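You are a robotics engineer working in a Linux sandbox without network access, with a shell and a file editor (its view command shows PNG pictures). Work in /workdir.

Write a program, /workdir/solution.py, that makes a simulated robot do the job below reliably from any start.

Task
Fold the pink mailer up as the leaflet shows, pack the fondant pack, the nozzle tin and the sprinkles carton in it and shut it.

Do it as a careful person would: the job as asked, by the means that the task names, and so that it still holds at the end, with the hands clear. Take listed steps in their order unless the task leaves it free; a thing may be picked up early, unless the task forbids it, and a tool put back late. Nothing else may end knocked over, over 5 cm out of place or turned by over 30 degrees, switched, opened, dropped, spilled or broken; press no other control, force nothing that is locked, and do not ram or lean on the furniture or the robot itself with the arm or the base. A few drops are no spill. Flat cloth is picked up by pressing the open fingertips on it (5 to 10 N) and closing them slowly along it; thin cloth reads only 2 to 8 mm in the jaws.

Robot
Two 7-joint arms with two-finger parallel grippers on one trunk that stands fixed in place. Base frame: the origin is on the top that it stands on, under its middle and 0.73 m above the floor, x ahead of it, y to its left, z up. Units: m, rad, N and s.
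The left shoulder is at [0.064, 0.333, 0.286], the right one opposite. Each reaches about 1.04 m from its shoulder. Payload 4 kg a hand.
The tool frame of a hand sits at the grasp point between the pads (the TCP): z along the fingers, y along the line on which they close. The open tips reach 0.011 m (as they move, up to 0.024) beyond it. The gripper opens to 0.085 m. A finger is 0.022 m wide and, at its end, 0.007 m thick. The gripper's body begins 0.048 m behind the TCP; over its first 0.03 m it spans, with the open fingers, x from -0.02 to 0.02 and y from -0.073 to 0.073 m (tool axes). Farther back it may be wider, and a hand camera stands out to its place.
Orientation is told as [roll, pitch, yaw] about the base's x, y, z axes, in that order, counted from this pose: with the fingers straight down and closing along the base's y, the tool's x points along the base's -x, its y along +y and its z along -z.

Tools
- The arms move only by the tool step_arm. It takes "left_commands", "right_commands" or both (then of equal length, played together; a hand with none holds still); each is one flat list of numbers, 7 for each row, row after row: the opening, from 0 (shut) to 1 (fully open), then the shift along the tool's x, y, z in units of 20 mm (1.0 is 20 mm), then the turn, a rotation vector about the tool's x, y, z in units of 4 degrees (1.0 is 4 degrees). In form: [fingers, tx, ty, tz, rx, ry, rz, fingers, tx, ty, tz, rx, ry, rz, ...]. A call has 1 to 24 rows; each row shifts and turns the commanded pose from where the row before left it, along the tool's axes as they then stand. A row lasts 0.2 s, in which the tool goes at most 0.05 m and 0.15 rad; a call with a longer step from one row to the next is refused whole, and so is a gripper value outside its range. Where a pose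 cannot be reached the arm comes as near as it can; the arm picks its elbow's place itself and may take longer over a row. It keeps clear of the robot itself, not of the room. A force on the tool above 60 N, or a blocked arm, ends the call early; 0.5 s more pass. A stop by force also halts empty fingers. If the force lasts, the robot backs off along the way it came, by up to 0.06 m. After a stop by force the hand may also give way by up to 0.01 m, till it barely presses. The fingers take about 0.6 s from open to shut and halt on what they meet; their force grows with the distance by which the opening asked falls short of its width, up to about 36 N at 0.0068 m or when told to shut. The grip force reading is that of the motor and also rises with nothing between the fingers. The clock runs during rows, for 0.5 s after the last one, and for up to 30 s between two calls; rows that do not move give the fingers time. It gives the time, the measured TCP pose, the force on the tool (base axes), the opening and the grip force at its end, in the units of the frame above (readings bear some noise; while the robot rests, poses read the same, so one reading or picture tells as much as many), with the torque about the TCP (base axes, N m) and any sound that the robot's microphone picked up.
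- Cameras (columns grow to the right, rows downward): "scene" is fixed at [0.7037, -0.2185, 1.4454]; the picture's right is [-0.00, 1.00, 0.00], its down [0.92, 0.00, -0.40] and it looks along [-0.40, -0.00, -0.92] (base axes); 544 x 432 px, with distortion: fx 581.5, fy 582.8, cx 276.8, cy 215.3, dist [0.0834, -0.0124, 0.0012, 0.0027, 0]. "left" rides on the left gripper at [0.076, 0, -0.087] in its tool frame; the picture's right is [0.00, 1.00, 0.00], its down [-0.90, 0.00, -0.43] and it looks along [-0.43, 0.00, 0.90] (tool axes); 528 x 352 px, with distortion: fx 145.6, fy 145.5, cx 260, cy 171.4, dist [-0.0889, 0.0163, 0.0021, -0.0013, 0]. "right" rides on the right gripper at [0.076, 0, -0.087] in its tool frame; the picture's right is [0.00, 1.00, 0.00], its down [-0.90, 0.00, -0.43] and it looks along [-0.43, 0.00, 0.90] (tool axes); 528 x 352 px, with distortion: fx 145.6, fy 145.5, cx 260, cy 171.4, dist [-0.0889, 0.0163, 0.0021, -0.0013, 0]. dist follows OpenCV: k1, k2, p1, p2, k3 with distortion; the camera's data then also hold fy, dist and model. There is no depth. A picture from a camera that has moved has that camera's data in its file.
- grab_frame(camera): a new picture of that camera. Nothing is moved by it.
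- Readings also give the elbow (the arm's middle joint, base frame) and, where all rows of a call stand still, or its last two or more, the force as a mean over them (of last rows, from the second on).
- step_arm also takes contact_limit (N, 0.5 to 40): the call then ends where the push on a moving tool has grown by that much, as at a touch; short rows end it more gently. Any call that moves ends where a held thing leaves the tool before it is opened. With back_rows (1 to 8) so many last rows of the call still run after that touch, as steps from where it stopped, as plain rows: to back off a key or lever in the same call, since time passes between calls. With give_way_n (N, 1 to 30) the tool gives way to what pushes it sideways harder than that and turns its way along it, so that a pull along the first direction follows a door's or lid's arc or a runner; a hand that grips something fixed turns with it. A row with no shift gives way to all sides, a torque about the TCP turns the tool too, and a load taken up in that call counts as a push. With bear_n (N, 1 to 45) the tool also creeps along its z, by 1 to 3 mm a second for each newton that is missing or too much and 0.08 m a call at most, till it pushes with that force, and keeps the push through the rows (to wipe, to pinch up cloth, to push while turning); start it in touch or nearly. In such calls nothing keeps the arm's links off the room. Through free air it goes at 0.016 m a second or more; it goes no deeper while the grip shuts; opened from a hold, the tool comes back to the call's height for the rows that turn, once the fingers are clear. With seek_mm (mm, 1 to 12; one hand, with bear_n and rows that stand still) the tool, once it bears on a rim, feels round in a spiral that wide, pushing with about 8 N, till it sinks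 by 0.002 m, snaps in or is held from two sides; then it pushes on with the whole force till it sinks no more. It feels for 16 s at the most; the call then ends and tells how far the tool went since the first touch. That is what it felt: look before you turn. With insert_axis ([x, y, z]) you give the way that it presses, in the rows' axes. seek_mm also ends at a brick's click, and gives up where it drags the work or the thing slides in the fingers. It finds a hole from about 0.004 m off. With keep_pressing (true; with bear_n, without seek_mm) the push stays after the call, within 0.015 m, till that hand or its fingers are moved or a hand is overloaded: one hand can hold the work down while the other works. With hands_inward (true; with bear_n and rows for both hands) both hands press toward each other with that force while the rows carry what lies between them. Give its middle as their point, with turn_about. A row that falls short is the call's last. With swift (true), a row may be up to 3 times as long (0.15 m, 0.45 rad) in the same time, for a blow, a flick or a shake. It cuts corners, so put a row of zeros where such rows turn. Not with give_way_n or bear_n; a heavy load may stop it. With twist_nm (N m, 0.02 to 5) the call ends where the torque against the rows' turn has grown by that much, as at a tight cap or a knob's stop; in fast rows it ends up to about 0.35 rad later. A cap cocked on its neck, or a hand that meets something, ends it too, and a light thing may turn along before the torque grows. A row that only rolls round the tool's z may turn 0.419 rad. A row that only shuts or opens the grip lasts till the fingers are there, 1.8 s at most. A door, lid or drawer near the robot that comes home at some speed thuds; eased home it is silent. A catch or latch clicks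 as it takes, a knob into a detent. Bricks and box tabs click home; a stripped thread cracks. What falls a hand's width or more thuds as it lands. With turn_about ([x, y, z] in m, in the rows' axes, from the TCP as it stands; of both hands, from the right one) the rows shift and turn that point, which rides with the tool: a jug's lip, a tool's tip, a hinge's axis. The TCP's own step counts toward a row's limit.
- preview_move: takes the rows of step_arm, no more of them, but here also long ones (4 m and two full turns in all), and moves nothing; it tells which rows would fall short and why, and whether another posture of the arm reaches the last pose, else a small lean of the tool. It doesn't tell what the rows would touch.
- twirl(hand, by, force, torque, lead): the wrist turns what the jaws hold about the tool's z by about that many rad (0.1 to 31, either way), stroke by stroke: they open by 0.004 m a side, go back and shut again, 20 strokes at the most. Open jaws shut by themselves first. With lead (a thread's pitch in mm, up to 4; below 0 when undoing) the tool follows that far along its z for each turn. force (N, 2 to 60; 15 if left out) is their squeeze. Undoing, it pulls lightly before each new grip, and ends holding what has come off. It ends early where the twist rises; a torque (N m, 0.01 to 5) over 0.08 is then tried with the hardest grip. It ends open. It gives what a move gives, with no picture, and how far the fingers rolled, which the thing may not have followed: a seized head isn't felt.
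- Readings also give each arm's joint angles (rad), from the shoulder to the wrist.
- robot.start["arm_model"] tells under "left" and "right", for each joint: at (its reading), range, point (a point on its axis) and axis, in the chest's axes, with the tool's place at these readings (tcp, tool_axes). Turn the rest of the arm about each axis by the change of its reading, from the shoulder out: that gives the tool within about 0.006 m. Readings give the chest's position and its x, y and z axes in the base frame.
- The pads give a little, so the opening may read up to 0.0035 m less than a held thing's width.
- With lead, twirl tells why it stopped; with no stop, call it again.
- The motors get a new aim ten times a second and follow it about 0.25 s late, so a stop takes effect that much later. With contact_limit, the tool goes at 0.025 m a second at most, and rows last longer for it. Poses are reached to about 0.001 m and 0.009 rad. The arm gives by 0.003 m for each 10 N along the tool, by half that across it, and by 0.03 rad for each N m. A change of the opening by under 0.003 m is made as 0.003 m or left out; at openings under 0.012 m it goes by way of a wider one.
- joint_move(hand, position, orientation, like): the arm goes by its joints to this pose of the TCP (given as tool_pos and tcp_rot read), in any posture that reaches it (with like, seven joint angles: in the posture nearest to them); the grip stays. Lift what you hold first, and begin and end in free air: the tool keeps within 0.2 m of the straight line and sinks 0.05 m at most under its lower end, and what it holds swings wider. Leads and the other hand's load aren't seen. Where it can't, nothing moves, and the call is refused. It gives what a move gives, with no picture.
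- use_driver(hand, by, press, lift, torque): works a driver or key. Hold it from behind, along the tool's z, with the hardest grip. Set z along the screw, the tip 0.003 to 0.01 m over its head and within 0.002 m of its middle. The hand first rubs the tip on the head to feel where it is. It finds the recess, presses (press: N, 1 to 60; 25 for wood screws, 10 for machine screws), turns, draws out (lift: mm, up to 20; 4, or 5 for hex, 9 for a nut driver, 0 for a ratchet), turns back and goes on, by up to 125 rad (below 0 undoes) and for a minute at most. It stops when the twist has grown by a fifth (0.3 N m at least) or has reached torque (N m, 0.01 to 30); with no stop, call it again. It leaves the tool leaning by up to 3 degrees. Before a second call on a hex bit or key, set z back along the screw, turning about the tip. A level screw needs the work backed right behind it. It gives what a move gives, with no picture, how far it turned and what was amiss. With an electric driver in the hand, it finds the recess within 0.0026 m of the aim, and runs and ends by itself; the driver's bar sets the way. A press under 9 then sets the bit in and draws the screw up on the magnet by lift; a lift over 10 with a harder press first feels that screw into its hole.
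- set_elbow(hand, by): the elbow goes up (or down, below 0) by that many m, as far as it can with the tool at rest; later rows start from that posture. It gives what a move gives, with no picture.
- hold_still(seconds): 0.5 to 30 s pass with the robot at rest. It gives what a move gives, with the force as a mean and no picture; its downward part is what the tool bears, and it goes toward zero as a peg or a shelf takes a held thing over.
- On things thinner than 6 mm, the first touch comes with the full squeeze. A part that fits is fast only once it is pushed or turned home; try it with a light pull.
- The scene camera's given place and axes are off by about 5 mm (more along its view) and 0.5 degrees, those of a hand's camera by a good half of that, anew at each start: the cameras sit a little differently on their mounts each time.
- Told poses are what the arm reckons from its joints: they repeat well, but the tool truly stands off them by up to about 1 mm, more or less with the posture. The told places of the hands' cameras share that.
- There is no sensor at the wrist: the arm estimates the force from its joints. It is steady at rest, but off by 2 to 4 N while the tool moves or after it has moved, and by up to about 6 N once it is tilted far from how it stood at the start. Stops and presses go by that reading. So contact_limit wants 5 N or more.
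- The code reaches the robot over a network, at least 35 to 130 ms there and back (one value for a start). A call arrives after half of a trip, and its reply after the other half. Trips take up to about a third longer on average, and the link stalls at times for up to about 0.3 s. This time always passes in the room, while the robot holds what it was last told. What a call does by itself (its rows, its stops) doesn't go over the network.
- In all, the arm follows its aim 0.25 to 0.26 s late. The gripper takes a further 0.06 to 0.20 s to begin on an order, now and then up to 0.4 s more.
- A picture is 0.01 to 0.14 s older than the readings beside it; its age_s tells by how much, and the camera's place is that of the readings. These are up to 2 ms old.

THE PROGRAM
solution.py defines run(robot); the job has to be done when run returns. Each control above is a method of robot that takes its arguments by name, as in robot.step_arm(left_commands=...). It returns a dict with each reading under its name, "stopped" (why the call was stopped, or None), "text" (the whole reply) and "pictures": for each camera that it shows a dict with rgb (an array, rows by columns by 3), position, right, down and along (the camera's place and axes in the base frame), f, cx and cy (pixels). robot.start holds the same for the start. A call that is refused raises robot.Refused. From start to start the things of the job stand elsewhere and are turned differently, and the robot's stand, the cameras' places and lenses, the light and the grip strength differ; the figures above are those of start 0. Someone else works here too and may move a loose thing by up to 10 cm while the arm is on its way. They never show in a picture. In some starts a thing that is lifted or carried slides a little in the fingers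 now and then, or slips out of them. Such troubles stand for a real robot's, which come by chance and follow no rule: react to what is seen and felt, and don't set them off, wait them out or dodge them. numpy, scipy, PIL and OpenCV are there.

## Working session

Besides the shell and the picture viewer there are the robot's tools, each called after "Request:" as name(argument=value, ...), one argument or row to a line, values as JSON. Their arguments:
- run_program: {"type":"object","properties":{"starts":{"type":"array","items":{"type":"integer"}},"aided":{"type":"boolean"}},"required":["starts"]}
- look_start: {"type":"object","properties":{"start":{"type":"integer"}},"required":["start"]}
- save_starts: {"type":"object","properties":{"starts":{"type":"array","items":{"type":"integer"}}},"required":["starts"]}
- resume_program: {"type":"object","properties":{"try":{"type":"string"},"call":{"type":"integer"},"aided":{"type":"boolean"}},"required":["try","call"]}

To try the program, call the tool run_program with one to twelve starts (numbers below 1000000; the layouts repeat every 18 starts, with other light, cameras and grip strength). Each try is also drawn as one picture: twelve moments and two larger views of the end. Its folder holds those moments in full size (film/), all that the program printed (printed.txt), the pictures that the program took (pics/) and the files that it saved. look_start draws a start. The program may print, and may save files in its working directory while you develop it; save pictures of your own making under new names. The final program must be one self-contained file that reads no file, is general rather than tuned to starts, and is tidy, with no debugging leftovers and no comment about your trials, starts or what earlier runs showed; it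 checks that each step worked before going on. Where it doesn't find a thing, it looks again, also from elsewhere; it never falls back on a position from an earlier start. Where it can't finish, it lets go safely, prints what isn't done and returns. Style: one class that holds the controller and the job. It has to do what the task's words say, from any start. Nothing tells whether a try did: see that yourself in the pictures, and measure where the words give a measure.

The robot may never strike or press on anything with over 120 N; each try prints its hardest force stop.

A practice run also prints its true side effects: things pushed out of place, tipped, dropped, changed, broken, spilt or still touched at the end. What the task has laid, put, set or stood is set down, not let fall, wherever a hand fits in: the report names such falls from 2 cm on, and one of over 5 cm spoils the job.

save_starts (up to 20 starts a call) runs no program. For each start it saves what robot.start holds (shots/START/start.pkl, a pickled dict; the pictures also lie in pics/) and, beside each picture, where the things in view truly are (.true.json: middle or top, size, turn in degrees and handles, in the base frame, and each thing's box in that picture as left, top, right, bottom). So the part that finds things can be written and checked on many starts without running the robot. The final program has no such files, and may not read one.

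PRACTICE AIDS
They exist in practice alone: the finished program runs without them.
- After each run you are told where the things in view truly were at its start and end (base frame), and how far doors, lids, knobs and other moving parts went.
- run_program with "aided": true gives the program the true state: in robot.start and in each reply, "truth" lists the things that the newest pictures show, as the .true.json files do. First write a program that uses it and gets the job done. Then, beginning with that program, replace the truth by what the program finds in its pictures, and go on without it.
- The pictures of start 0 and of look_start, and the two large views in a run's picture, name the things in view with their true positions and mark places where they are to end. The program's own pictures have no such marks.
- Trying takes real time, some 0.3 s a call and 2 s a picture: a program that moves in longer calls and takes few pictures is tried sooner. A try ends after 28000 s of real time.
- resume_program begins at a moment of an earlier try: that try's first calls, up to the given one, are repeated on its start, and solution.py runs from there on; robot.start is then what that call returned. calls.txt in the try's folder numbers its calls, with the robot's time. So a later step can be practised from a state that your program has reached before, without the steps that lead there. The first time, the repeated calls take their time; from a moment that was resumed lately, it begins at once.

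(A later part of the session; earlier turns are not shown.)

```bash
cd /workdir; cat dev/lib.py; cat dev/st.py; cat dev/e32.py
```

```text
import re, time
import numpy as np
from scipy.spatial.transform import Rotation as Rot
np.set_printoptions(precision=3, suppress=True, linewidth=200)
R0 = np.diag([-1., 1., -1.])
HANDS = ('left', 'right')
SIDE = {'left': 1, 'right': -1}
OTHER = {'left': 'right', 'right': 'left'}
rad = np.radians
def unit(v):
    v = np.asarray(v, float); return v / np.linalg.norm(v)
def tf(p=(0, 0, 0), R=np.eye(3)):
    T = np.eye(4); T[:3, :3] = R; T[:3, 3] = p; return T
def turn(axis, deg, about=(0, 0, 0)):
    R = Rot.from_rotvec(unit(axis) * rad(deg)).as_matrix(); a = np.asarray(about, float)
    return tf(a - R @ a, R)
def tip_z(gap): return .024 - .057 + np.sqrt(.057 ** 2 - (gap / 2 - .0057) ** 2)
def aim(point, cam, lean=(0, 0), gap=0., x=0., y=0.):
    """point in mm; cam = direction of the camera in degrees; lean = degrees toward the frame's x and y; gap, x, y in mm."""
    z = -unit([np.tan(rad(lean[0])), np.tan(rad(lean[1])), 1])
    ey = unit(np.cross(z, [np.cos(rad(cam)), np.sin(rad(cam)), 0]))
    R = np.column_stack([np.cross(ey, z), ey, z])
    return tf(np.array(point) / 1000 - R @ [x / 1000, y / 1000, tip_z(gap / 1000)], R)
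class Dev:
    quiet = ()
    def __init__(s, robot):
        s.r = robot; s.clicks = 0; s.last = {}; s.T = {}; s.fresh = set(); s.take(robot.start)
        s.cmd = {h: s.pose(h) for h in HANDS}
        s.gap = {h: min(85., s.last[h + '_opening'] * 1000) for h in HANDS}
        s.B = np.eye(4)
    def take(s, rep):
        s.clicks += rep.get('text', '').lower().count('click')
        s.last.update(rep); tr = rep.get('truth')
        if tr:
            s.fresh = {t['name'] for t in tr}
            for t in tr: s.T[t['name']] = t
        return rep
    def pose(s, h): return tf(s.last[h + '_tool_pos'], Rot.from_euler('xyz', s.last[h + '_tcp_rot']).as_matrix() @ R0)
    def force(s, h): return s.B[:3, :3].T @ s.last[h + '_ft_force']
    def here(s, h): return np.linalg.inv(s.B) @ s.cmd[h]
    def play(s, v=200, w=37, world=False, **kw):
        """left/right: list of poses or (pose, gap) in the box frame. v mm/s, w deg/s."""
        ways = {h: kw.pop(h) for h in HANDS if h in kw}
        ways = {h: (k if isinstance(k, list) else [k]) for h, k in ways.items()}
        marks = {h: [(s.cmd[h], s.gap[h])] for h in ways}
        for i in range(max(map(len, ways.values()))):
            goal = {}; n = 1
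            for h, k in ways.items():
                g = k[i] if i < len(k) else None; A, gap = marks[h][-1]
                if isinstance(g, tuple): g, gap = g
                goal[h] = (A if g is None else g if world else s.B @ g, gap)
                D = np.linalg.inv(A) @ goal[h][0]
                n = max(n, int(np.ceil(max(np.linalg.norm(D[:3, 3]) * 5000 / v, np.degrees(Rot.from_matrix(D[:3, :3]).magnitude()) * 5 / w) - 1e-6)))
            for h in ways:
                A = marks[h][-1][0]; G, gap = goal[h]; rv = Rot.from_matrix(A[:3, :3].T @ G[:3, :3]).as_rotvec()
                marks[h] += [(tf(A[:3, 3] + (G[:3, 3] - A[:3, 3]) * t, A[:3, :3] @ Rot.from_rotvec(rv * t).as_matrix()), gap) for t in np.arange(1, n + 1) / n]
        return s.send({h: m[1:] for h, m in marks.items()}, **kw)
    def send(s, marks, **kw):
        while marks[next(iter(marks))]:
            rows = {}
            for h, m in marks.items():
                A = s.cmd[h]; rows[h + '_commands'] = []
                for G, gap in m[:24]:
                    D = np.linalg.inv(A) @ G; A = G
                    rows[h + '_commands'] += [float(x) for x in (gap / 85, *(D[:3, 3] / .02), *(Rot.from_matrix(D[:3, :3]).as_rotvec() / rad(4)))]
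            rep = s.take(s.r.step_arm(**rows, **kw)); ex = extra(rep)
            if ex: print('   ~', ex)
            if 'out of reach' in rep['text']:
                for h in marks: s.cmd[h] = s.pose(h)
                raise RuntimeError('short')
            if rep['stopped']:
                for h in marks: s.cmd[h] = s.pose(h)
                if 'held thing' not in rep['stopped']: return False
                k = int(re.search(r'row (\d+)', rep['stopped']).group(1)) - 1
                for h in marks: s.gap[h] = marks[h][k][1]
                if not s.play(world=True, **{h: m[k][0] for h, m in marks.items()}): return False
                marks = {h: m[k + 1:] for h, m in marks.items()}; continue
            for h, m in marks.items(): s.cmd[h], s.gap[h] = m[:24][-1]
            marks = {h: m[24:] for h, m in marks.items()}
        return True
    def swing(s, h, T, n=6):
        """Poses from the hand's place to T (box frame) that roll the wrist the way its last joint allows."""
        def split(A):
            lean = np.cross([0, 0, -1], A[:3, 2]); lean *= np.arccos(np.clip(-A[2, 2], -1, 1)) / max(np.linalg.norm(lean), 1e-9)
            x = Rot.from_rotvec(-lean).apply(A[:3, 0]); wrist = A[:3, 3] - .309 * A[:3, 2]
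            return lean, np.arctan2(x[1], x[0]), np.arctan2(wrist[1] - SIDE[h] * .33, wrist[0] - .06)
        A, G = s.cmd[h], s.B @ T; (l0, c0, a0), (l1, c1, a1) = split(A), split(G)
        now = -SIDE[h] * s.last[h + '_joint angles'][6] - (a1 - a0)
        roll = (now + c1 - c0 + np.pi) % (2 * np.pi) - np.pi - now
        return [np.linalg.inv(s.B) @ tf(A[:3, 3] + (G[:3, 3] - A[:3, 3]) * t, Rot.from_rotvec(l0 + (l1 - l0) * t).as_matrix() @ Rot.from_euler('z', c0 + roll * t).as_matrix() @ np.diag([1, -1, -1])) for t in np.arange(1, n + 1) / n]
    def travel(s, **goals): return s.play(w=42, v=240, **{h: s.swing(h, T) for h, T in goals.items()})
    def jump(s, h, T, cam=None):
        p, R = T[:3, 3], T[:3, :3]; k = -SIDE[h]
        wr = p - .309 * R[:, 2]; az = np.arctan2(wr[1] + k * .33, wr[0] - .06)
        q7 = (np.arctan2(R[1, 0], R[0, 0]) - az + np.pi) % (2 * np.pi) - np.pi
        like = [k * az, .3, 0, 1.7, 0, 1.1, k * q7]
        rep = s.take(s.r.joint_move(hand=h, position=[float(x) for x in p], orientation=[float(x) for x in Rot.from_matrix(R @ R0).as_euler('xyz')], like=[float(x) for x in like]))
        s.cmd[h] = T
        if rep['stopped']: print('STOP', rep['stopped']); s.cmd[h] = s.pose(h)
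    def grip(s, **gaps):
        for h, g in gaps.items(): s.gap[h] = g
        rep = s.take(s.r.step_arm(**{h + '_commands': [g / 85, 0, 0, 0, 0, 0, 0] for h, g in gaps.items()}))
        if extra(rep): print('   ~', extra(rep))
    def wait(s, t):
        ex = extra(s.take(s.r.hold_still(seconds=t)))
        if ex: print('   ~', ex)
    def snap(s, cam): return s.take(s.r.grab_frame(camera=cam))['pictures'][cam]
    def shift(s, h, d): return tf(np.array(d) / 1000) @ s.here(h)
    def press(s, h, n):
        for i in range(5):
            f = s.force(h)[2]
            if f > n - 5: break
            s.play(**{h: s.shift(h, (0, 0, -min(3, (n - f) / 5)))})
    def locate(s, cam='scene'):
        if cam: s.snap(cam)
        m = s.T['pink mailer']; a = rad(m['yaw'])
        for n, k, o in (('front wall', -1, 0), ('back wall', 1, 0), ('left outer wall', 1, -1), ('right outer wall', -1, -1)):
            if 'pink mailer ' + n in s.fresh:
                x = k * np.array(s.T['pink mailer ' + n]['axis']); a = np.arctan2(x[1], x[0]) + o * np.pi / 2; break
        s.B = tf([*m['centre'][:2], 0]) @ turn([0, 0, 1], np.degrees(a))
        print('  box', m['centre'], round(np.degrees(a), 1), 'tilt', m.get('tilt'), 'fresh' if 'pink mailer' in s.fresh else 'OLD')
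    def st(s, tag=''):
        o = []
        for h in HANDS:
            e = (np.linalg.inv(s.B) @ s.pose(h))[:3, 3] - s.here(h)[:3, 3]
            o.append(f"{h[0]} err{np.round(e*1000,1)} F{np.round(s.force(h),0)} o{s.last[h+'_opening']*1000:.1f}")
        print(f"{tag} t{s.last['time']:.0f}", *o)
    def ang(s, tag='', *cams):
        A = {}
        for cam in cams or ['scene']:
            s.snap(cam); A.update({''.join(w[0] for w in n[12:].split()) if n[12:] != 'lid' else 'lid': s.T[n]['now'] for n in sorted(s.fresh) if abs(s.T[n].get('now', 0)) > 1.5})
        m = s.T['pink mailer']
        print('  >>', tag, m['centre'], m['yaw'], m.get('tilt'), ' '.join(f'{k}={v:g}' for k, v in A.items() if k not in s.quiet))
def extra(rep):
    return [l for l in rep['text'].split('\n') if not l.startswith(('left_', 'right_', 'chest', 'time', 'left joints', 'right joints', 'stops so far'))]
def polar(h, r, a, off=0.):
    """(outward distance, height) of a point r along a flap that is folded by a degrees, off mm outside its middle plane."""
    a = rad(a); return h + r * np.cos(a) + off * np.sin(a), 1.5 + r * np.sin(a) - off * np.cos(a)
def hand(d, k): return 'left' if k * d.B[1, 0] > 0 else 'right'
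def out(k): return 90 - 90 * k
def up(T, z): return tf((0, 0, z / 1000)) @ T
def holder(k, u, lean=20): return aim((k * u, 62, 3), out(k), (k * lean, 0), gap=68, x=11)
def bear(d, h, T):
    d.play(**{h: up(T, -8)}, v=40); d.press(h, 28)
def flap(length, r, top):
    """(outward distance from the hinge, height) of the pushing edge of a finger that lifts a flat flap and folds it over."""
    lift = [((length - 7) * np.cos(rad(a)), length * np.sin(rad(a)) - a * .1) for a in (0, 4, 8, 14, 20, 26, 32, 38, 44)]
    return lift, [(length * .45, length * .75)] + [polar(0, r, a, 1.5) for a in np.linspace(80, top, 7)]
def front(d, k=1, top=148):
    H, P = hand(d, -k), hand(d, k)
    tip = lambda s, z, lean=0: aim((k * 25, -56.5 - s, z), out(k), (k * lean, 0), y=-7 * k)
    G = holder(-k, 5)
    d.grip(**{H: 68, P: 0})
    d.travel(**{H: up(G, 70), P: tip(65, 70)})
    d.play(**{H: up(G, 5), P: tip(65, 8)}); bear(d, H, G)
    lift, over = flap(57.5, 45, top)
    d.play(**{P: [tip(65, -2), tip(50.5, -2)]}, v=40); d.st('push')
    d.play(**{P: [tip(*p) for p in lift]}); d.ang('44', P)
    d.play(**{P: [tip(*p, min(20, 7 * i)) for i, p in enumerate(over)]}); d.wait(3); d.st('top'); d.ang('top', P)
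    d.play(**{P: [tip(*p, 20) for p in over[:0:-2]] + [tip(25, 80, 20)], H: [None] * 4 + [up(G, 80)]}); d.ang('rest', P)
def wall_pinch(k, u, gap=0): return aim((k * u, -56.5, 26), out(k), (k * 12, 0))
def place(d, k, goal):
    P = hand(d, k); G = wall_pinch(k, 35); d.grip(**{P: 44})
    d.travel(**{P: up(G, 45)}); d.play(**{P: G}); d.grip(**{P: 0}); d.st('pinch')
    d.B = goal; d.play(**{P: G}, v=80, w=20); d.grip(**{P: 40}); d.play(**{P: up(G, 50)})
def ear(d, k, top=152):
    P = hand(d, k)
    def tip(a, z=25, r=36):
        c, s = np.cos(rad(a)), np.sin(rad(a)); h = 11 * abs(s) + 7 * abs(c) + 1.5
        return aim((k * (100 + r * c + h * s), -61 + r * s - h * c, z), out(k))
    d.grip(**{P: 0}); d.travel(**{P: tip(-25, 80)})
    d.play(**{P: [tip(-25)] + [tip(a) for a in np.linspace(0, top, 9)]}); d.wait(3); d.ang('ear top', P)
    d.play(**{P: [tip(120), tip(85), tip(85, 80)]}); d.ang('ear rest', P)
def back_ear(d, k, top=152):
    P = hand(d, k)
    tip = lambda s, z: aim((k * (100 + s), 78, z), -90, (0, -8), y=7 * k)
    lift, over = flap(50, 38, top)
    d.travel(**{P: tip(58, 80)}); d.play(**{P: tip(58, 8)})
    d.play(**{P: [tip(58, -1), tip(43, -1)]}, v=40); d.st('push')
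    d.play(**{P: [tip(*p) for p in lift]}); d.ang('44', P)
    d.play(**{P: [tip(*p) for p in over]}); d.wait(3); d.ang('back ear top', P)
    d.play(**{P: [tip(*p) for p in over[:0:-2]] + [tip(20, 80)]}); d.ang('rest', P)
def ears(d, k):
    H = hand(d, -k); G = holder(-k, 45, 8)
    d.grip(**{H: 68}); d.travel(**{H: up(G, 70), hand(d, k): aim((k * 150, -80, 80), out(k))}); d.play(**{H: up(G, 5)}); bear(d, H, G)
    ear(d, k); back_ear(d, k); inner(d, k)
    d.play(**{H: up(G, 70)})
def raise_back(d, k, top=88):
    def grasp(k, a0, a):
        c, s = np.cos(rad(a0)), np.sin(rad(a0))
        return turn([1, 0, 0], a - a0, (0, .0565, .0015)) @ aim((k * 100, 56.5 + 27 * c - 26 * s, 1.5 + 27 * s + 26 * c - 7), -90, (0, -3))
    back = lambda T, z: T @ tf((0, 0, -z / 1000))
    A = np.linspace(0, top, 4); P, Q = hand(d, k), hand(d, -k)
    d.grip(**{P: 34, Q: 34}); d.travel(**{P: up(grasp(k, 0, 0), 60), Q: up(grasp(-k, A[1], A[1]), 60)})
    for i in range(3):
        G = grasp(k, A[i], A[i]); d.play(**{P: [up(G, 50), G]}); d.grip(**{P: 0})
        if i: d.grip(**{Q: 34}); d.play(**{Q: back(d.here(Q), 60)})
        d.play(**{P: [up(grasp(k, A[i], a), -1) for a in np.linspace(A[i], A[i + 1], 5)[1:]]}, w=25); d.st('stroke'); d.ang('stroke', Q)
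        k, P, Q = -k, Q, P
def inner(d, k):
    P = hand(d, k)
    tip = lambda u, z: aim((k * u, 5, z), -90, (-k * np.interp(u, (165, 200), (0, 6)), 0), y=k * 7)
    lift, over = flap(57, 45, 90)
    d.travel(**{P: tip(232, 80)}); d.play(**{P: tip(232, 8)})
    d.play(**{P: [tip(232, -1), tip(215, -1)]}, v=40); d.st('push')
    d.play(**{P: [tip(165 + s, z) for s, z in lift]}); d.ang('44', P)
    d.play(**{P: [tip(*p) for p in ((189, 46), (170, 46), (150, 40), (134, 28), (128, 14), (128, 6))]}, v=120); d.wait(3); d.st('inner'); d.ang('inner top', P)
    d.play(**{P: [tip(134, 30), tip(165, 80)]}); d.ang('inner rest', P)
def ready(d):
    B = d.B; d.B = np.eye(4)
    d.travel(left=aim((370, 170, 180), 90), right=aim((370, -170, 180), -90)); d.B = B
def drag(d, goal):
    for i in range(4):
        e = np.array(goal) - d.B[:2, 3]
        if np.linalg.norm(e) < .015: return
        h = 'left' if d.B[1, 3] < 0 else 'right'; k = 1 if hand(d, 1) == h else -1
        G = aim((0, -30 * np.sign(d.B[1, 0]), 3), out(k)); d.grip(**{h: 0})
        d.travel(**{h: up(G, 60)}); d.play(**{h: up(G, 5)}); d.play(**{h: up(G, -5)}, v=40); d.st('press')
        d.play(world=True, v=100, **{h: tf((*(e * 1.15), 0)) @ d.cmd[h]}); d.st('dragged')
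        d.play(**{h: d.shift(h, (0, 0, 90))}); d.locate(h); ready(d)
def lift_outer(d, k):
    P = hand(d, k)
    back = lambda u, z: aim((k * u, 8, z), -90, (k * 6, -9), y=k * 7)
    d.grip(**{P: 0}); d.travel(**{P: back(182, 90)}); d.play(**{P: back(182, 10)})
    d.play(**{P: [back(178, 2), back(162, 2)]}, v=50); d.st('push')
    d.play(**{P: [back(103 + 59 * np.cos(rad(a)), 2 + 62 * np.sin(rad(a)) - a * .1) for a in (5, 12, 20, 30, 40, 50)]}, v=120); d.wait(2); d.ang('50', P)
    d.play(**{P: [back(175, 45), back(175, 70)]}); d.ang('rest', P)
def push_outer(d, k):
    P = hand(d, k)
    back = lambda u, z: aim((k * u, 8, z), -90, (k * 8, -9), y=k * 7)
    d.play(**{P: [back(178, 6), back(158, 8), back(142, 20), back(125, 32), back(106, 38)]}, v=120); d.wait(2.5); d.st('outer'); d.ang('outer', P)
    d.play(**{P: [back(155, 36), back(160, 95)]}); d.ang('outer rest', P)
def seat(d, k):
    P = hand(d, k); d.clicks = 0
    pad = lambda u, z, gap, lean, v=8, fore=-9: (aim((k * u, v, z), -90, (k * lean, fore), gap=gap, y=-k * gap / 2), gap)
    G = lambda z, b=0, u=100: turn([0, 1, 0], -k * b, (k * u / 1000, 0, (z + 42) / 1000)) @ aim((k * u, 30, z), -90, (0, -51))
    where = lambda: print('    tcp', np.round((np.linalg.inv(d.B) @ d.pose(P))[:3, 3] * 1000, 1), 'y', (np.linalg.inv(d.B) @ d.pose(P))[:3, 1])
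    d.grip(**{P: 85}); d.play(**{P: [pad(156, 90, 85, 15), pad(156, 34, 85, 15)]})
    d.play(**{P: [pad(130, 42, 85, 15), pad(104.5, 53, 85, 15)]}, v=100); d.st('caught'); d.ang('caught', P)
    d.play(**{P: [pad(104.5, 53, 65, 15), pad(104.5, 53, 45, 15), pad(104.5, 42, 40, 8), pad(104.5, 36, 32, 0)]}, v=60); d.st('down'); d.ang('down', P)
    d.play(**{P: [pad(105, 38, 32, 0, 15, -25), pad(105, 42, 32, 0, 30, -51), pad(105, 42, 24, 0, 30, -51), (G(36, 4), 19), (G(30, 9), 19)]}, v=40); d.st('lean'); where(); d.ang('lean', P)
    z = 30
    for i in range(8):
        f = d.force(P)[2]
        if f > 34: break
        z -= min(7, (40 - f) / 2.2); d.play(**{P: G(z, 9)}, v=40); d.st(f'press {z:.0f}')
    where(); d.ang('pressed', P, OTHER[P])
    for b in range(12, 28, 3):
        z -= np.clip((40 - d.force(P)[2]) / 2.2, -2, 3)
        d.play(**{P: G(z, b)}, v=30, w=10); d.wait(.5); d.st(f'roll {b}'); where(); d.ang('roll', P, OTHER[P])
        if d.clicks > 1: break
    d.play(**{P: [G(24, 12), G(45, 0), G(80, 0)]}, v=80); d.st('free'); d.ang('free', P, OTHER[P])
HINGE = np.array([0, 59.5, 59.2])
def lid(t): return tf(HINGE / 1000) @ turn([1, 0, 0], t)
WG = lambda k, a, t: lid(t) @ turn([0, 0, 1], -k * a, (k * .092, 0, 0)) @ aim((k * 124, 0, 66), out(k), (k * 6, 0))
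back = lambda T, z: T @ tf((0, 0, -z / 1000))
def wings(d, top=94, tilt=50):
    both = lambda f: {hand(d, k): f(k) for k in (1, -1)}
    d.grip(left=36, right=36); d.travel(**both(lambda k: back(WG(k, 0, -3), 50))); d.play(**both(lambda k: WG(k, 0, -3)))
    d.grip(left=0, right=0); d.st('pinch'); d.ang('pinch', 'left')
    d.play(**both(lambda k: [WG(k, a, -3) for a in np.linspace(0, top, 9)[1:]])); d.st('folded'); d.ang('folded', 'scene', 'left')
    d.play(**both(lambda k: [WG(k, top, t) for t in np.linspace(-3, tilt, 7)[1:]]), w=25); d.st('tilted'); d.ang('tilted', 'left', 'right')
def lower(d, P='left', top=94, tilt=50):
    H = OTHER[P]; k = 1 if hand(d, 1) == P else -1
    on = lambda t, off=0: aim((lid(t) @ [-k * .025, (1.5 + off) / 1000, .075, 1])[:3] * 1000, -90, (-k * 12, 0), x=11)
    d.grip(**{H: 40}); d.play(**{H: back(WG(-k, top, tilt), 70)}); d.ang('one off', H, P)
    d.play(**{H: [(aim((-k * 190, -30, 190), -90, (-k * 12, -15)), 0), up(on(tilt), 70), on(tilt, 10)]}); d.play(**{H: on(tilt)}, v=50); d.ang('on lid', H, P)
    d.grip(**{P: 40}); d.play(**{P: back(WG(k, top, tilt), 70)}); d.ang('both off', H, P)
    for t in (62, 72, 83):
        d.play(**{H: on(t)}, v=60); d.st('lower'); d.ang('lower', H, P)
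    d.wait(4)
    d.play(**{H: [on(t) for t in (72, 62, 52, 42)]}, v=40); d.play(**{H: on(42, 30)}); d.ang('risen', H, P)
def tuck(d, P='left'):
    H = OTHER[P]; k = 1 if hand(d, 1) == P else -1
    def tip(t, b, lean, r=51, x=0, off=0):
        e = (lid(t) @ turn([1, 0, 0], b, (0, 0, .1097)) @ [0, (1.5 + off) / 1000, (109.7 + r) / 1000, 1])[:3] * 1000
        return aim(e + (k * 22, 0, 0), -90, (0, -lean), x=x)
    stop = lambda v, z: aim((k * 15, v, z), 90, (-k * 20, 8), x=-11, gap=70)
    d.grip(**{P: 0, H: 70})
    d.play(**{P: aim((k * 120, -110, 220), -90, (0, -25)), H: d.shift(H, (-k * 60, 40, 40))})
    d.travel(**{H: aim((-k * 120, 90, 170), 90, (-k * 20, 8))})
    d.play(**{H: [stop(90, 120), stop(72, 42), stop(60, 40)], P: [None, up(tip(32, 0, 12), 20), tip(34, 0, 14)]}); d.st('stop'); d.ang('stop', P)
    d.play(**{P: [tip(t, 0, t - 20) for t in (42, 50, 57)]}, v=100); d.ang('ramp', P)
    d.play(**{P: [tip(54 - b / 20, b, 35 + b / 8) for b in (15, 30, 45, 60, 75, 90, 100, 112)]}, v=60); d.wait(3); d.st('edge'); d.ang('edge', P)
    face = lambda t, b, lean, off=0: tip(t, b, lean, 27, -11, off)
    d.play(**{P: [tip(48, 85, 35), tip(46, 50, 20), tip(42, 45, 10), face(44, 62, 0, 14)]}, v=100); d.ang('creased', P)
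    d.play(**{P: [face(48, 64, 0), face(48, 80, 0), face(49, 100, 8), face(50, 120, 10)]}, v=60); d.st('face'); d.ang('face', P)
    d.play(**{P: [face(56, 120, 10), face(63, 118, 10)]}, v=60); d.st('near'); d.ang('near', P)
    d.play(**{P: [face(69, 112, 10), face(75, 102, 10)]}, v=60); d.wait(1); d.st('in'); d.ang('in', P)
    top = lambda t, off=0: aim((lid(t) @ [k * .022, (1.5 + off) / 1000, .085, 1])[:3] * 1000, -90, x=11)
    d.play(**{P: [d.shift(P, (0, -20, 5)), d.shift(P, (0, -30, 70))]}); d.play(**{H: [stop(90, 60), stop(90, 120), aim((-k * 230, 70, 150), 90, (0, 8))]}); d.play(**{P: top(45, 10)}); d.ang('let go', P, H)
    d.play(**{P: [top(60), top(70), top(80), top(91)]}, v=80); d.wait(4); d.st('shut'); d.ang('shut', P)
    d.play(**{P: top(84)}, v=15); d.play(**{P: d.shift(P, (0, 0, 100))}); d.wait(3); d.ang('end', P, H); d.wait(10); d.ang('later', P, H, 'scene')
def run(robot):
    d = Dev(robot); d.B = tf((.284, .017, 0)) @ turn([0, 0, 1], 90); d.quiet = 'lbe lfe liw low rbe rfe riw row lwt rwt'.split()
    d.gap = dict(left=0, right=0)
    if type(robot).__name__ == 'Replica': wings(d)
    d.play(left=WG(1, 94, 50), right=WG(-1, 94, 50), w=25)
    d.locate('left'); lower(d); d.locate('right'); tuck(d)
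```

```bash
cd /workdir; cat dev/rep.py; cat dev/t.py dev/t2.py; cat dev/cam.py; cat dev/e28.py dev/e27.py dev/e26.py | head -80
```

```text
"""Offline replica with the robot's API (truth only)."""
import numpy as np, mujoco, cv2, pickle
from scipy.spatial.transform import Rotation as Rot
R0 = np.diag([-1., 1., -1.])
def prism(pts, o):
    return ' '.join(f'{(x-o[0])/1000} {(y-o[1])/1000} {z}' for x, y in pts for z in (-.0015, .0015))
def rect(u0, u1, v0, v1): return [(u0, v0), (u1, v0), (u1, v1), (u0, v1)]
PARTS = [('front wall', None, (0, -56.5), (-1, 0, 0), 200, rect(-100, 100, -114, -57.5)), ('back wall', None, (0, 56.5), (1, 0, 0), 200, rect(-100, 100, 57.5, 114.3)),
         ('lid', 'back wall', (0, 114.3), (1, 0, 0), 184, rect(-92, 92, 114.3, 224)), ('tuck flap', 'lid', (0, 224), (1, 0, 0), 180, [(-90, 224), (90, 224), (90, 255), (75, 275), (-75, 275), (-90, 255)])]
for s, n in ((1, 'right'), (-1, 'left')):
    m = lambda P, k=1: [(s * u, k * v) for u, v in P]
    ear = [(100, 59.5), (150, 60), (150, 96), (126, 110), (100, 113)]
    PARTS += [(n + ' front ear', 'front wall', (s * 100, -86), (0, -s, 0), 54, m(ear, -1)), (n + ' back ear', 'back wall', (s * 100, 86), (0, -s, 0), 54, m(ear)),
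              (n + ' outer wall', None, (s * 103, 0), (0, -s, 0), 113, m(rect(103, 161.3, -57, 57))), (n + ' wall top', n + ' outer wall', (s * 161.3, 0), (0, -s, 0), 108, m(rect(161.3, 168.2, -54, 54))),
              (n + ' inner wall', n + ' wall top', (s * 168.2, 0), (0, -s, 0), 108, m([(168.2, -54), (223, -51), (223, 51), (168.2, 54)])),
              (n + ' lid wing', 'lid', (s * 92, 168), (0, -s, 0), 103, m([(92, 116), (105, 119), (118, 130), (131, 146), (139, 165), (139, 199), (92, 218)]))]
ITEMS = {'fondant pack': (.075, .042, .024, '.5 .3 .7 1'), 'nozzle tin': (.07, .04, .022, '.2 .7 .7 1'), 'sprinkles carton': (.072, .038, .025, '.9 .8 .1 1')}
def build(mu, muf, kind):
    assets = ''
    def body(parent, po):
        nonlocal assets; x = ''
        for n, p, o, ax, L, pts in PARTS:
            if p != parent: continue
            P = np.array(pts)
            if len(pts) == 4 and len(set(P[:, 1])) == 2:
                c = (P.mean(0) - o) / 1000; h = np.ptp(P, axis=0) / 2000; g = f'type="box" pos="{c[0]} {c[1]} 0" size="{h[0]} {h[1]} .0015"'
            else: assets += f'<mesh name="{n}" vertex="{prism(pts, o)}"/>'; g = f'type="mesh" mesh="{n}"'
            x += f'<body gravcomp=".9" name="{n}" pos="{(o[0]-po[0])/1000} {(o[1]-po[1])/1000} 0"><joint name="{n}" axis="{ax[0]} {ax[1]} 0" stiffness="{1.27*L/1000*(2.9 if 'top' in n else 1)}" range="-.09 3.3" limited="true" solreflimit=".004 1" frictionloss="{.05*L/1000}" damping="{(.25 if n in ("back wall", "lid") else .04)*L/1000}" armature="{1e-4*L/1000}"/><geom class="card" name="{n}" {g}/>{body(n, o)}</body>'
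        return x
    card = body(None, (0, 0)); hands = act = eq = ex = ''
    for h in ('left', 'right'):
        k = 2 if h == 'left' else 4; G = f'contype="{k}" conaffinity="{7-k}" friction="{muf} .004" rgba=".3 .3 .3 1" density="300"'
        f = ''
        for s in (1, -1):
            f += f'''<body pos="0 {s*.0132} -.0775" gravcomp="1"><joint name="{h}a{s}" axis="{s} 0 0" damping=".5" armature=".005"/><geom name="{h} link{s}" type="box" pos="0 {s*.0185} .022" size=".0195 .004 .028" euler="{-s*.699} 0 0" {G}/>
              <body pos="0 {s*.037} .044" gravcomp="1"><joint name="{h}b{s}" axis="{s} 0 0" armature=".002"/><geom name="{h} pad{s}" type="box" pos="0 {s*(.0462-.0502)} .02575" size=".011 .0036 .01875" {G} condim="4" solref=".004 1"/>
              <geom name="{h} follower{s}" type="box" pos="0 {s*.0095} -.002" size=".0135 .0125 .007" euler="{-s*.3} 0 0" {G}/>
              <body pos="0 {s*.018} -.0065" gravcomp="1"><joint name="{h}c{s}" axis="{s} 0 0" armature=".001"/><geom name="{h} coupler{s}" type="box" pos="0 {-s*.003} -.0236" size=".011 .0055 .029" euler="{-s*.128} 0 0" {G}/></body></body></body>'''
            eq += f'<joint joint1="{h}b{s}" joint2="{h}a{s}" polycoef="0 -1 0 0 0" solref=".004 1" solimp=".99 .999 .001"/><joint joint1="{h}c{s}" joint2="{h}a{s}" polycoef="0 1.02 0 0 0" solref=".004 1"/>'
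        eq += f'<joint joint1="{h}a-1" joint2="{h}a1" solref=".004 1" solimp=".99 .999 .001"/>'
        J = ''.join(f'<joint name="{h}{i}" type="{"slide" if i<3 else "hinge"}" axis="{" ".join("1" if j==i%3 else "0" for j in range(3))}" damping="{(2000,2000,3300,33,33,33)[i]*.1}" armature="{1 if i<3 else .02}"/>' for i in range(6))
        act += ''.join(f'<position joint="{h}{i}" kp="{(2000,2000,3300,33,33,33)[i]}"/>' for i in range(6)) + f'<position joint="{h}a1" kp="33" forcerange="-4 4"/>'
        hands += f'''<body name="{h}" gravcomp="1">{J}<body name="{h}tool" euler="0 3.14159265 0" gravcomp="1">
          <geom name="{h} palm" type="box" pos="0 0 -.074" size=".0195 .036 .026" {G}/><geom name="{h} body" type="cylinder" pos="0 0 -.16" size=".039 .06" {G}/>
          <geom name="{h} wrist" type="capsule" pos="0 0 -.27" size=".05 .045" {G}/><geom name="{h} box" type="box" pos="-.042 0 -.102" size=".012 .02 .018" {G}/>
          <geom name="{h} camera" type="box" pos=".08 0 -.099" size=".016 .017 .014" euler="0 -.44 0" {G}/><geom name="{h} stalk" type="box" pos=".05 0 -.112" size=".02 .006 .008" {G}/>
          <geom name="{h} module" type="box" pos=".06 0 -.157" size=".025 .046 .018" {G}/>{f}</body></body>'''
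    items = ''.join(f'<body name="{n}" pos="{i*.1} -.6 .02"><freejoint name="{n}"/><geom name="{n}" type="box" size="{a/2} {b/2} {c/2}" mass=".06" rgba="{col}" friction="{mu}" conaffinity="7"/></body>' for i, (n, (a, b, c, col)) in enumerate(ITEMS.items()))
    x0, x1 = (-.35, .36) if kind == 'A' else (-.06, .655)
    room = '<geom name="sill" type="box" pos=".57 0 .383" size=".103 1 .028" conaffinity="6" contype="0" rgba=".9 .9 .9 0"/>' if kind == 'B' else ''
    return f'''<mujoco><compiler angle="radian"/><option timestep=".002" integrator="implicitfast" cone="elliptic" impratio="10" noslip_iterations="4"><flag multiccd="enable"/></option>
    <default><geom solref=".004 1" solimp=".95 .99 .001"/><default class="card"><geom density="1700" friction="{mu}" rgba=".9 .55 .65 1" conaffinity="7"/></default></default><asset>{assets}</asset>
    <worldbody><geom name="table" type="box" pos="{(x0+x1)/2} 0 -.015" size="{(x1-x0)/2} .8 .015" friction="{mu}" rgba=".8 .8 .8 1" conaffinity="7"/>{room}
    <geom name="lbase" type="cylinder" pos=".06 .33 .17" size=".05 .17" contype="0" conaffinity="6" rgba="1 1 1 1"/><geom name="rbase" type="cylinder" pos=".06 -.33 .17" size=".05 .17" contype="0" conaffinity="6" rgba="1 1 1 1"/>
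    <geom name="foot" type="cylinder" pos=".02 0 .04" size=".047 .035" contype="0" conaffinity="6"/><geom name="bracket" type="box" pos=".03 0 .1" size=".06 .025 .02" contype="0" conaffinity="6"/><geom name="post" type="cylinder" pos=".02 0 .3" size=".025 .2" contype="0" conaffinity="6"/>
    <body name="floor" gravcomp=".9"><freejoint name="floor"/><geom class="card" name="floor" type="box" size=".103 .0565 .0015"/>{card}</body>{items}{hands}</worldbody><equality>{eq}</equality><actuator>{act}</actuator></mujoco>'''
def link(gap): return .699 - np.arcsin((gap / 2 - .0056) / .0575)
class Replica:
    class Refused(Exception): pass
    def __init__(s, pose=(.3, 0, 90), mu=.35, muf=.6, kind='A', items=None, err=(0, 0, 0), k=1.):
        s.m = m = mujoco.MjModel.from_xml_string(build(mu, muf, kind)); s.d = d = mujoco.MjData(m); s.kind = kind; s.err = np.array(err, float)
        q = lambda a: Rot.from_euler('z', a, degrees=True).as_quat()[[3, 0, 1, 2]]
        d.joint('floor').qpos[:] = [pose[0], pose[1], .0015, *q(pose[2])]
        for n, p in (items or {}).items(): d.joint(n).qpos[:] = [p[0], p[1], ITEMS[n][2] / 2, *q(p[2])]
        s.J = np.array([m.joint(p[0]).id for p in PARTS]); s.Q = m.jnt_qposadr[s.J]; s.names = [p[0] for p in PARTS]; m.jnt_stiffness[s.J] *= k
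        s.cmd = {}; s.gap = {}; s.latched = set(); s.seen = {}; s.frames = []; s.views = [(-60, 25, .55), (180, 10, .55)]; s.top = {}; s.warn = set()
        for h, y in (('left', .3), ('right', -.3)):
            s.cmd[h] = (np.array([.4, y, .27]), Rot.from_euler('z', np.pi).as_matrix() @ R0); s.gap[h] = .085
        s.eul = {h: np.array([0, 0, np.pi * (1 if h == 'left' else -1)]) for h in s.cmd}; s.snapto('left'); s.snapto('right'); s.sim(.3); s.start = s.reply(truth=True)
    def save(s): return pickle.dumps(dict(q=s.d.qpos.copy(), v=s.d.qvel.copy(), c=s.d.ctrl.copy(), t=s.d.time, sp=s.m.qpos_spring.copy(), k=s.m.jnt_stiffness.copy(), o={k: getattr(s, k) for k in ('cmd', 'gap', 'latched', 'eul')}))
    def load(s, b):
        b = pickle.loads(b); s.d.qpos[:] = b['q']; s.d.qvel[:] = b['v']; s.d.ctrl[:] = b['c']; s.d.time = b['t']; s.m.qpos_spring[:] = b['sp']; s.m.jnt_stiffness[:] = b['k']; s.__dict__.update(b['o'])
        mujoco.mj_forward(s.m, s.d); s.start = s.reply(truth=True)
    def preset(s, **angles):
        for n, a in angles.items():
            i = s.Q[s.names.index(n)]; s.d.qpos[i] = s.m.qpos_spring[i] = np.radians(a)
    def target(s, h, p, R):
        e = Rot.from_matrix(R @ R0).as_euler('XYZ'); e[2] += np.round((s.eul[h][2] - e[2]) / 2 / np.pi) * 2 * np.pi; s.eul[h] = e
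        return np.r_[p, e]
    def snapto(s, h):
        t = s.target(h, *s.cmd[h]); o = 0 if h == 'left' else 7; s.d.ctrl[o:o + 6] = t
        for i in range(6): s.d.joint(f'{h}{i}').qpos[0] = t[i]
    def sim(s, T, goal=None):
        m, d = s.m, s.d; n = round(T / .02); c0 = d.ctrl.copy(); goal = c0 if goal is None else goal; gg = np.array([link(s.gap['left']), link(s.gap['right'])])
        for i in range(n):
            g = d.ctrl[[6, 13]]; d.ctrl[:] = c0 + (goal - c0) * (i + 1) / n; d.ctrl[[6, 13]] = g + np.clip(gg + .1 * (np.array([s.gap['left'], s.gap['right']]) == 0) - g, -.027, .027)
            mujoco.mj_step(m, d, 10)
            a = d.qpos[s.Q]; sp = m.qpos_spring[s.Q]; t = .627 * (a - .122) - .04; m.qpos_spring[s.Q] = sp + np.maximum(0, t - sp) * .02 / 1.2
            for nme, x in zip(s.names, a): s.top[nme] = max(s.top.get(nme, -9), x)
            for sd, k in (('left', -1), ('right', 1)):
                if sd not in s.latched:
                    b = d.body(sd + ' inner wall'); f = d.body('floor'); tip = f.xmat.reshape(3, 3).T @ (b.xpos + b.xmat.reshape(3, 3) @ [k * .0565, 0, 0] - f.xpos)
                    if abs(k * tip[0] - .0961) < .002 and tip[2] < .004:
                        s.latched.add(sd); s.sound.append('click')
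                        for p in (' outer wall', ' wall top', ' inner wall'): j = s.J[s.names.index(sd + p)]; m.jnt_stiffness[j] = 5; m.qpos_spring[m.jnt_qposadr[j]] = np.pi / 2
            if i % 2 == 1:
                f6 = np.zeros(6)
                for j in range(d.ncon):
                    g1, g2 = d.contact.geom[j]; k = (m.geom_contype[g1] | m.geom_contype[g2])
                    if k & 6:
                        mujoco.mj_contactForce(m, d, j, f6); key = tuple(sorted((m.geom(g1).name, m.geom(g2).name))); s.seen[key] = max(s.seen.get(key, 0), f6[0])
    sound = []
    def pose(s, h): b = s.d.body(h + 'tool'); return b.xpos.copy(), b.xmat.reshape(3, 3).copy()
    def force(s, h): o = 0 if h == 'left' else 7; return -s.d.actuator_force[o:o + 3] + 0
    def truth(s):
        d = s.d; f = d.body('floor'); R = f.xmat.reshape(3, 3); E = Rot.from_euler('z', s.err[2], degrees=True).as_matrix(); o = np.r_[s.err[:2] / 1000, 0]
        T = [dict(name='pink mailer', centre=list(np.round(f.xpos + o, 4).tolist()), yaw=round(float(np.degrees(np.arctan2(R[1, 0], R[0, 0])) + s.err[2]), 1), tilt=round(float(np.degrees(np.arccos(min(1, R[2, 2])))), 1))]
        T += [dict(name='pink mailer ' + n, now=round(float(np.degrees(d.qpos[q])), 1), axis=list(E @ d.joint(n).xaxis)) for n, q in zip(s.names, s.Q)]
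        for n in ITEMS: b = d.body(n); T.append(dict(name=n, centre=np.round(b.xpos, 4).tolist(), yaw=float(np.degrees(np.arctan2(b.xmat[3], b.xmat[0]))), tilt=float(np.degrees(np.arccos(min(1, b.xmat[8]))))))
        return T
    def reply(s, truth=False, stopped=None):
        r = dict(time=s.d.time, stopped=stopped, text='time' + ''.join('\n' + x for x in s.sound), pictures={}); s.sound = []
        for h in s.cmd:
            p, R = s.pose(h); r[h + '_tool_pos'] = list(p); r[h + '_tcp_rot'] = list(Rot.from_matrix(R @ R0).as_euler('xyz')); r[h + '_ft_force'] = list(s.force(h))
            r[h + '_joint angles'] = [0] * 6 + [s.q7(h)]
            r[h + '_opening'] = max(0., 2 * (.0056 + .0575 * np.sin(.699 - s.d.joint(h + 'a1').qpos[0])))
        if truth: r['truth'] = s.truth()
        return r
    def q7(s, h):
        p, R = s.cmd[h]; k = 1 if h == 'left' else -1; w = p - .309 * R[:, 2]
        return -k * (-s.eul[h][2] * -1 + s.q0[h] - np.arctan2(w[1] - k * .33, w[0] - .06))
    q0 = {'left': -np.pi, 'right': np.pi}
    def check(s, h):
        if abs(s.q7(h)) > 2.95: s.warn.add(h + ' q7 limit')
        p, R = s.cmd[h]; k = 1 if h == 'left' else -1; w = p - .309 * R[:, 2]; v = w - [.06, k * .33, .286]; D = np.linalg.norm(v)
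        if D < .252: s.warn.add(f'{h} wrist near shoulder {D:.2f} at {p.round(2)}'[:30])
        if w[0] > .4 and s.kind == 'B': s.warn.add(f'{h} wrist x')
    def step_arm(s, left_commands=None, right_commands=None, contact_limit=None, **kw):
        C = {h: np.array(c).reshape(-1, 7) for h, c in (('left', left_commands), ('right', right_commands)) if c is not None}
        f0 = {h: s.force(h) for h in C}
        for i in range(len(next(iter(C.values())))):
            goal = s.d.ctrl.copy(); T = .2
            for h, c in C.items():
                p, R = s.cmd[h]; r = c[i]
                if np.linalg.norm(r[1:4]) > 2.5001 or np.linalg.norm(r[4:]) * np.radians(4) > (.4191 if abs(r[4]) + abs(r[5]) < 1e-6 else .1501): raise s.Refused('row too long')
                if not r[1:].any() and abs(r[0] * .085 - s.gap[h]) > .001: T = .8
                s.cmd[h] = (p + R @ r[1:4] * .02, R @ Rot.from_rotvec(r[4:] * np.radians(4)).as_matrix()); s.gap[h] = r[0] * .085
                o = 0 if h == 'left' else 7; goal[o:o + 6] = s.target(h, *s.cmd[h]); s.check(h)
            s.sim(T, goal)
            if s.every and s.d.time - s.lastshot > s.every: s.shot()
        s.sim(.1 if s.quick else .5)
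        for h in s.cmd:
            if np.linalg.norm(s.force(h)) > 60: s.warn.add(h + ' over 60 N')
        return s.reply()
    every = 0; lastshot = -9; quick = False
    def hold_still(s, seconds): s.sim(seconds); return s.reply()
    def joint_move(s, hand, position, orientation, like=None):
        s.cmd[hand] = (np.array(position), Rot.from_euler('xyz', orientation).as_matrix() @ R0); s.snapto(hand); s.check(hand); s.sim(.5); return s.reply()
    def grab_frame(s, camera):
        print('      contacts:', ', '.join(f'{a}/{b} {f:.0f}' for (a, b), f in s.seen.items() if f > .2 and not ('pad' in a + b and ('table' in a + b or 'floor' in a + b))).replace('left', 'L').replace('right', 'R'), sorted(s.warn) or '')
        s.seen = {}; s.warn = set()
        if not s.every: s.shot()
        return dict(truth=s.truth(), pictures={camera: None}, stopped=None, text='')
    def shot(s):
        s.lastshot = s.d.time
        if s.views: s.frames.append((s.d.time, s.d.qpos.copy()))
    def render(s, az, el, size, at=(0, .02, .07), W=300, H=240):
        m, d = s.m, s.d; f = d.body('floor'); yaw = np.arctan2(f.xmat[3], f.xmat[0]); c = f.xpos * [1, 1, 0] + Rot.from_euler('z', yaw).apply(at)
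        a, e = np.radians(az) + yaw, np.radians(el); back = np.array([np.cos(a) * np.cos(e), np.sin(a) * np.cos(e), np.sin(e)]); rt = np.array([-np.sin(a), np.cos(a), 0]); up = np.cross(back, rt)
        X, Y = np.meshgrid((np.arange(W) - W / 2) / W * size, (H / 2 - np.arange(H)) / W * size); V = (X[..., None] * rt + Y[..., None] * up - 2 * back).reshape(-1, 3)
        ids = np.zeros(W * H, np.int32); dist = np.zeros(W * H); N = np.zeros(W * H * 3); al = m.geom_rgba[:, 3].copy()
        for n in ('lbase', 'rbase', 'post', 'foot', 'bracket'): m.geom(n).rgba[3] = 0
        mujoco.mj_multiRay(m, d, c + 2 * back, V.ravel(), None, 1, -1, ids, dist, N, W * H, 10); m.geom_rgba[:, 3] = al
        sh = .55 + .45 * np.abs(N.reshape(-1, 3) @ (back * .5 + up * .7 + rt * .5)); im = (m.geom_rgba[ids, 2::-1] * sh[:, None] * 255); im[ids < 0] = 255
        im = im.reshape(H, W, 3); I = ids.reshape(H, W); im[1:][I[1:] != I[:-1]] *= .5; im[:, 1:][I[:, 1:] != I[:, :-1]] *= .5
        return np.ascontiguousarray(im.clip(0, 255).astype(np.uint8))
    def film(s, fn='/workdir/v/r.png', cols=6, most=12, **kw):
        T = []; F = s.frames[-most:] if not s.every else [s.frames[i] for i in np.unique(np.linspace(0, len(s.frames) - 1, most).astype(int))]
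        q = s.d.qpos.copy()
        for t, qq in F:
            s.d.qpos[:] = qq; mujoco.mj_forward(s.m, s.d); T.append(np.vstack([s.render(*v, **kw) for v in s.views])); cv2.putText(T[-1], f'{t:.1f}', (3, 14), 0, .5, (0, 0, 255))
        s.d.qpos[:] = q
        while len(T) % cols and len(T) > cols: T.append(T[0] * 0)
        cv2.imwrite(fn, np.vstack([np.hstack(T[i:i + cols]) for i in range(0, len(T), cols)]))
import sys,time; sys.path[:0]=['/workdir/dev','/workdir']
from rep import *
import solution
kw=eval('dict('+(sys.argv[1] if len(sys.argv)>1 else '')+')'); f=kw.pop('film',{}); views=kw.pop('views',None); every=kw.pop('every',0)
r=Replica(**kw); r.every=every
if views: r.views=views
solution.run(r); r.film(**f)
import sys,time; sys.path[:0]=['/workdir/dev','/workdir']
from rep import *
import solution
kw=eval('dict('+(sys.argv[1] if len(sys.argv)>1 else '')+')'); f=kw.pop('film',{}); views=kw.pop('views',None); every=kw.pop('every',0)
r=Replica(**kw); r.every=every
A={'front wall':90,'back wall':87}
for s in ('left','right'): A.update({s+' front ear':90,s+' back ear':90,s+' outer wall':90,s+' wall top':80,s+' inner wall':100}); r.latched.add(s)
r.preset(**A)
for n in A: r.m.jnt_stiffness[r.m.joint(n).id]=3
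mujoco.mj_forward(r.m,r.d); r.sim(.5); r.start=r.reply(truth=True)
if views: r.views=views
solution.run(r); r.film(**f)
import json, numpy as np, cv2
class Cam:
    def __init__(s, d):
        s.p=np.array(d['position'],float); R=np.array([d['right'],d['down'],d['along']],float)
        U,_,V=np.linalg.svd(R); s.R=U@V
        s.K=np.array([[d['f'],0,d['cx']],[0,d.get('fy',d['f']),d['cy']],[0,0,1.]]); s.d=np.array(d.get('dist',[0]*5),float)
    def proj(s,P):
        Q=(np.asarray(P,float)-s.p)@s.R.T; z=Q[...,2]; x=Q[...,0]/z; y=Q[...,1]/z; r=x*x+y*y; k1,k2,p1,p2,k3=s.d
        g=1+r*(k1+r*(k2+r*k3)); u=x*g+2*p1*x*y+p2*(r+2*x*x); v=y*g+p1*(r+2*y*y)+2*p2*x*y
        o=np.stack([s.K[0,0]*u+s.K[0,2],s.K[1,1]*v+s.K[1,2]],-1); o[(z<=0)|(r>(9 if s.K[0,0]<200 else 1))]=-1e4
        return o
    def ray(s,px):
        q=cv2.undistortPointsIter(np.array(px,float).reshape(-1,1,2),s.K,s.d,None,None,(3,50,1e-9)).reshape(-1,2)
        return np.c_[q,np.ones(len(q))]@s.R
    def hit(s,px,axis=2,val=0.):
        r=s.ray(px); return s.p+r*((val-s.p[axis])/r[:,axis])[:,None]
def load(base): return Cam(json.load(open(base+'.json'))), cv2.imread(base+'.png')
def ortho(cam,im,x0,x1,y0,y1,res,z=0.):
    X,Y=np.meshgrid(np.arange(x1,x0,-res),np.arange(y1,y0,-res),indexing='ij')
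    m=cam.proj(np.stack([X,Y,np.full_like(X,z)],-1)).astype(np.float32)
    return cv2.remap(im,m[...,0],m[...,1],cv2.INTER_LINEAR)
def run(robot):
    d = Dev(robot); d.gap['right'] = 0; d.gap['left'] = 20
    d.B = tf((.312, -.068, 0)) @ turn([0, 0, 1], 112)
    d.play(left=d.shift('left', (0, 0, 60))); d.grip(right=30, left=44)
    d.play(right=d.here('right') @ tf((0, 0, -.08))); d.ang('released', 'scene', 'right')
    d.locate('right')
    G = wall_pinch(1, 55); d.travel(left=up(G, 55), right=aim((-190, -20, 110), -90)); d.play(left=G); d.grip(left=0); d.st('pinch')
    d.B = tf((.285, .02, 0)) @ turn([0, 0, 1], 90); d.play(left=G, v=80, w=20); d.ang('placed', 'scene', 'right')
    lift_outer(d, -1); push_outer(d, -1); seat(d, -1)
    d.grip(left=40); d.play(left=up(G, 70)); ready(d); d.ang('done', 'scene', 'left', 'right')
def run(robot):
    d = Dev(robot); d.locate('left'); d.gap['right'] = 0
    k = 1; P = 'left'; d.gap[P] = 20
    d.B = tf((.313, -.068, 0)) @ turn([0, 0, 1], 112)
    where = lambda: print('    tcp', np.round((np.linalg.inv(d.B) @ d.pose(P))[:3, 3] * 1000, 1), 'y', (np.linalg.inv(d.B) @ d.pose(P))[:3, 1])
    where()
    for i in range(8):
        d.play(**{P: turn([0, 1, 0], -k * 2, (k * .1, 0, .062)) @ d.here(P)}, v=30, w=10); d.wait(1); d.st(f'roll {i}'); where(); d.ang('roll', P, 'right')
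        if d.clicks: break
    for i in range(3):
        if d.force(P)[2] < 46 and not d.clicks:
            d.play(**{P: d.shift(P, (0, 0, -3))}, v=30); d.wait(1); d.st(f'seat {i}'); where(); d.ang('seat', P, 'right')
    d.play(**{P: turn([0, 1, 0], k * 15, (k * .1, 0, .09)) @ d.shift(P, (0, 0, 30))}, v=40); d.st('free'); d.ang('free', P, 'right')
def run(robot):
    d = Dev(robot); d.locate('left'); d.gap['right'] = 0
    k = 1; P = 'left'; d.gap[P] = 32
    pad = lambda u, z, gap, lean, v=8, fore=-9: (aim((k * u, v, z), -90, (k * lean, fore), gap=gap, y=-k * gap / 2), gap)
    d.B = tf((.316, -.0695, 0)) @ turn([0, 0, 1], 110.5)
    G = lambda z, u=100, b=0: turn([0, 1, 0], -k * b, (k * u / 1000, 0, (z + 42) / 1000)) @ aim((k * u, 30, z), -90, (0, -51))
    tq = lambda: print('    torque', d.B[:3, :3].T @ d.last.get('left_wrist_torque', [0, 0, 0]))
    d.play(**{P: [pad(105, 38, 32, 0, 15, -25), pad(105, 42, 32, 0, 30, -51)]}, v=60)
    d.play(**{P: [pad(105, 42, 24, 0, 30, -51), (G(40), 14), (G(34), 0), (G(31), 0)]}, v=20); d.wait(1.5); d.st('pinch'); d.ang('pinch', P, 'right')
    d.grip(**{P: 15})
    for z in (26, 22, 19, 16):
        d.play(**{P: G(z)}, v=30); d.st(f'touch {z}')
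        if d.force(P)[2] > 12: break
    d.ang('touch', P, 'right')
    d.play(**{P: [(G(z), 20), (G(z, 99, 9), 20)]}, v=30, w=15); d.wait(1); d.st('rolled'); tq(); d.ang('rolled', P, 'right')
    for i in range(6):
        if d.force(P)[2] < 44: z -= 3.5
        d.play(**{P: G(z, 98.5, 9)}, v=30); d.wait(1); d.st(f'seat {z}'); tq(); d.ang('seat', P, 'right')
        if d.clicks: break
    d.play(**{P: G(42, 100, 0)}, v=60); d.st('free'); d.ang('free', P, 'right')
```

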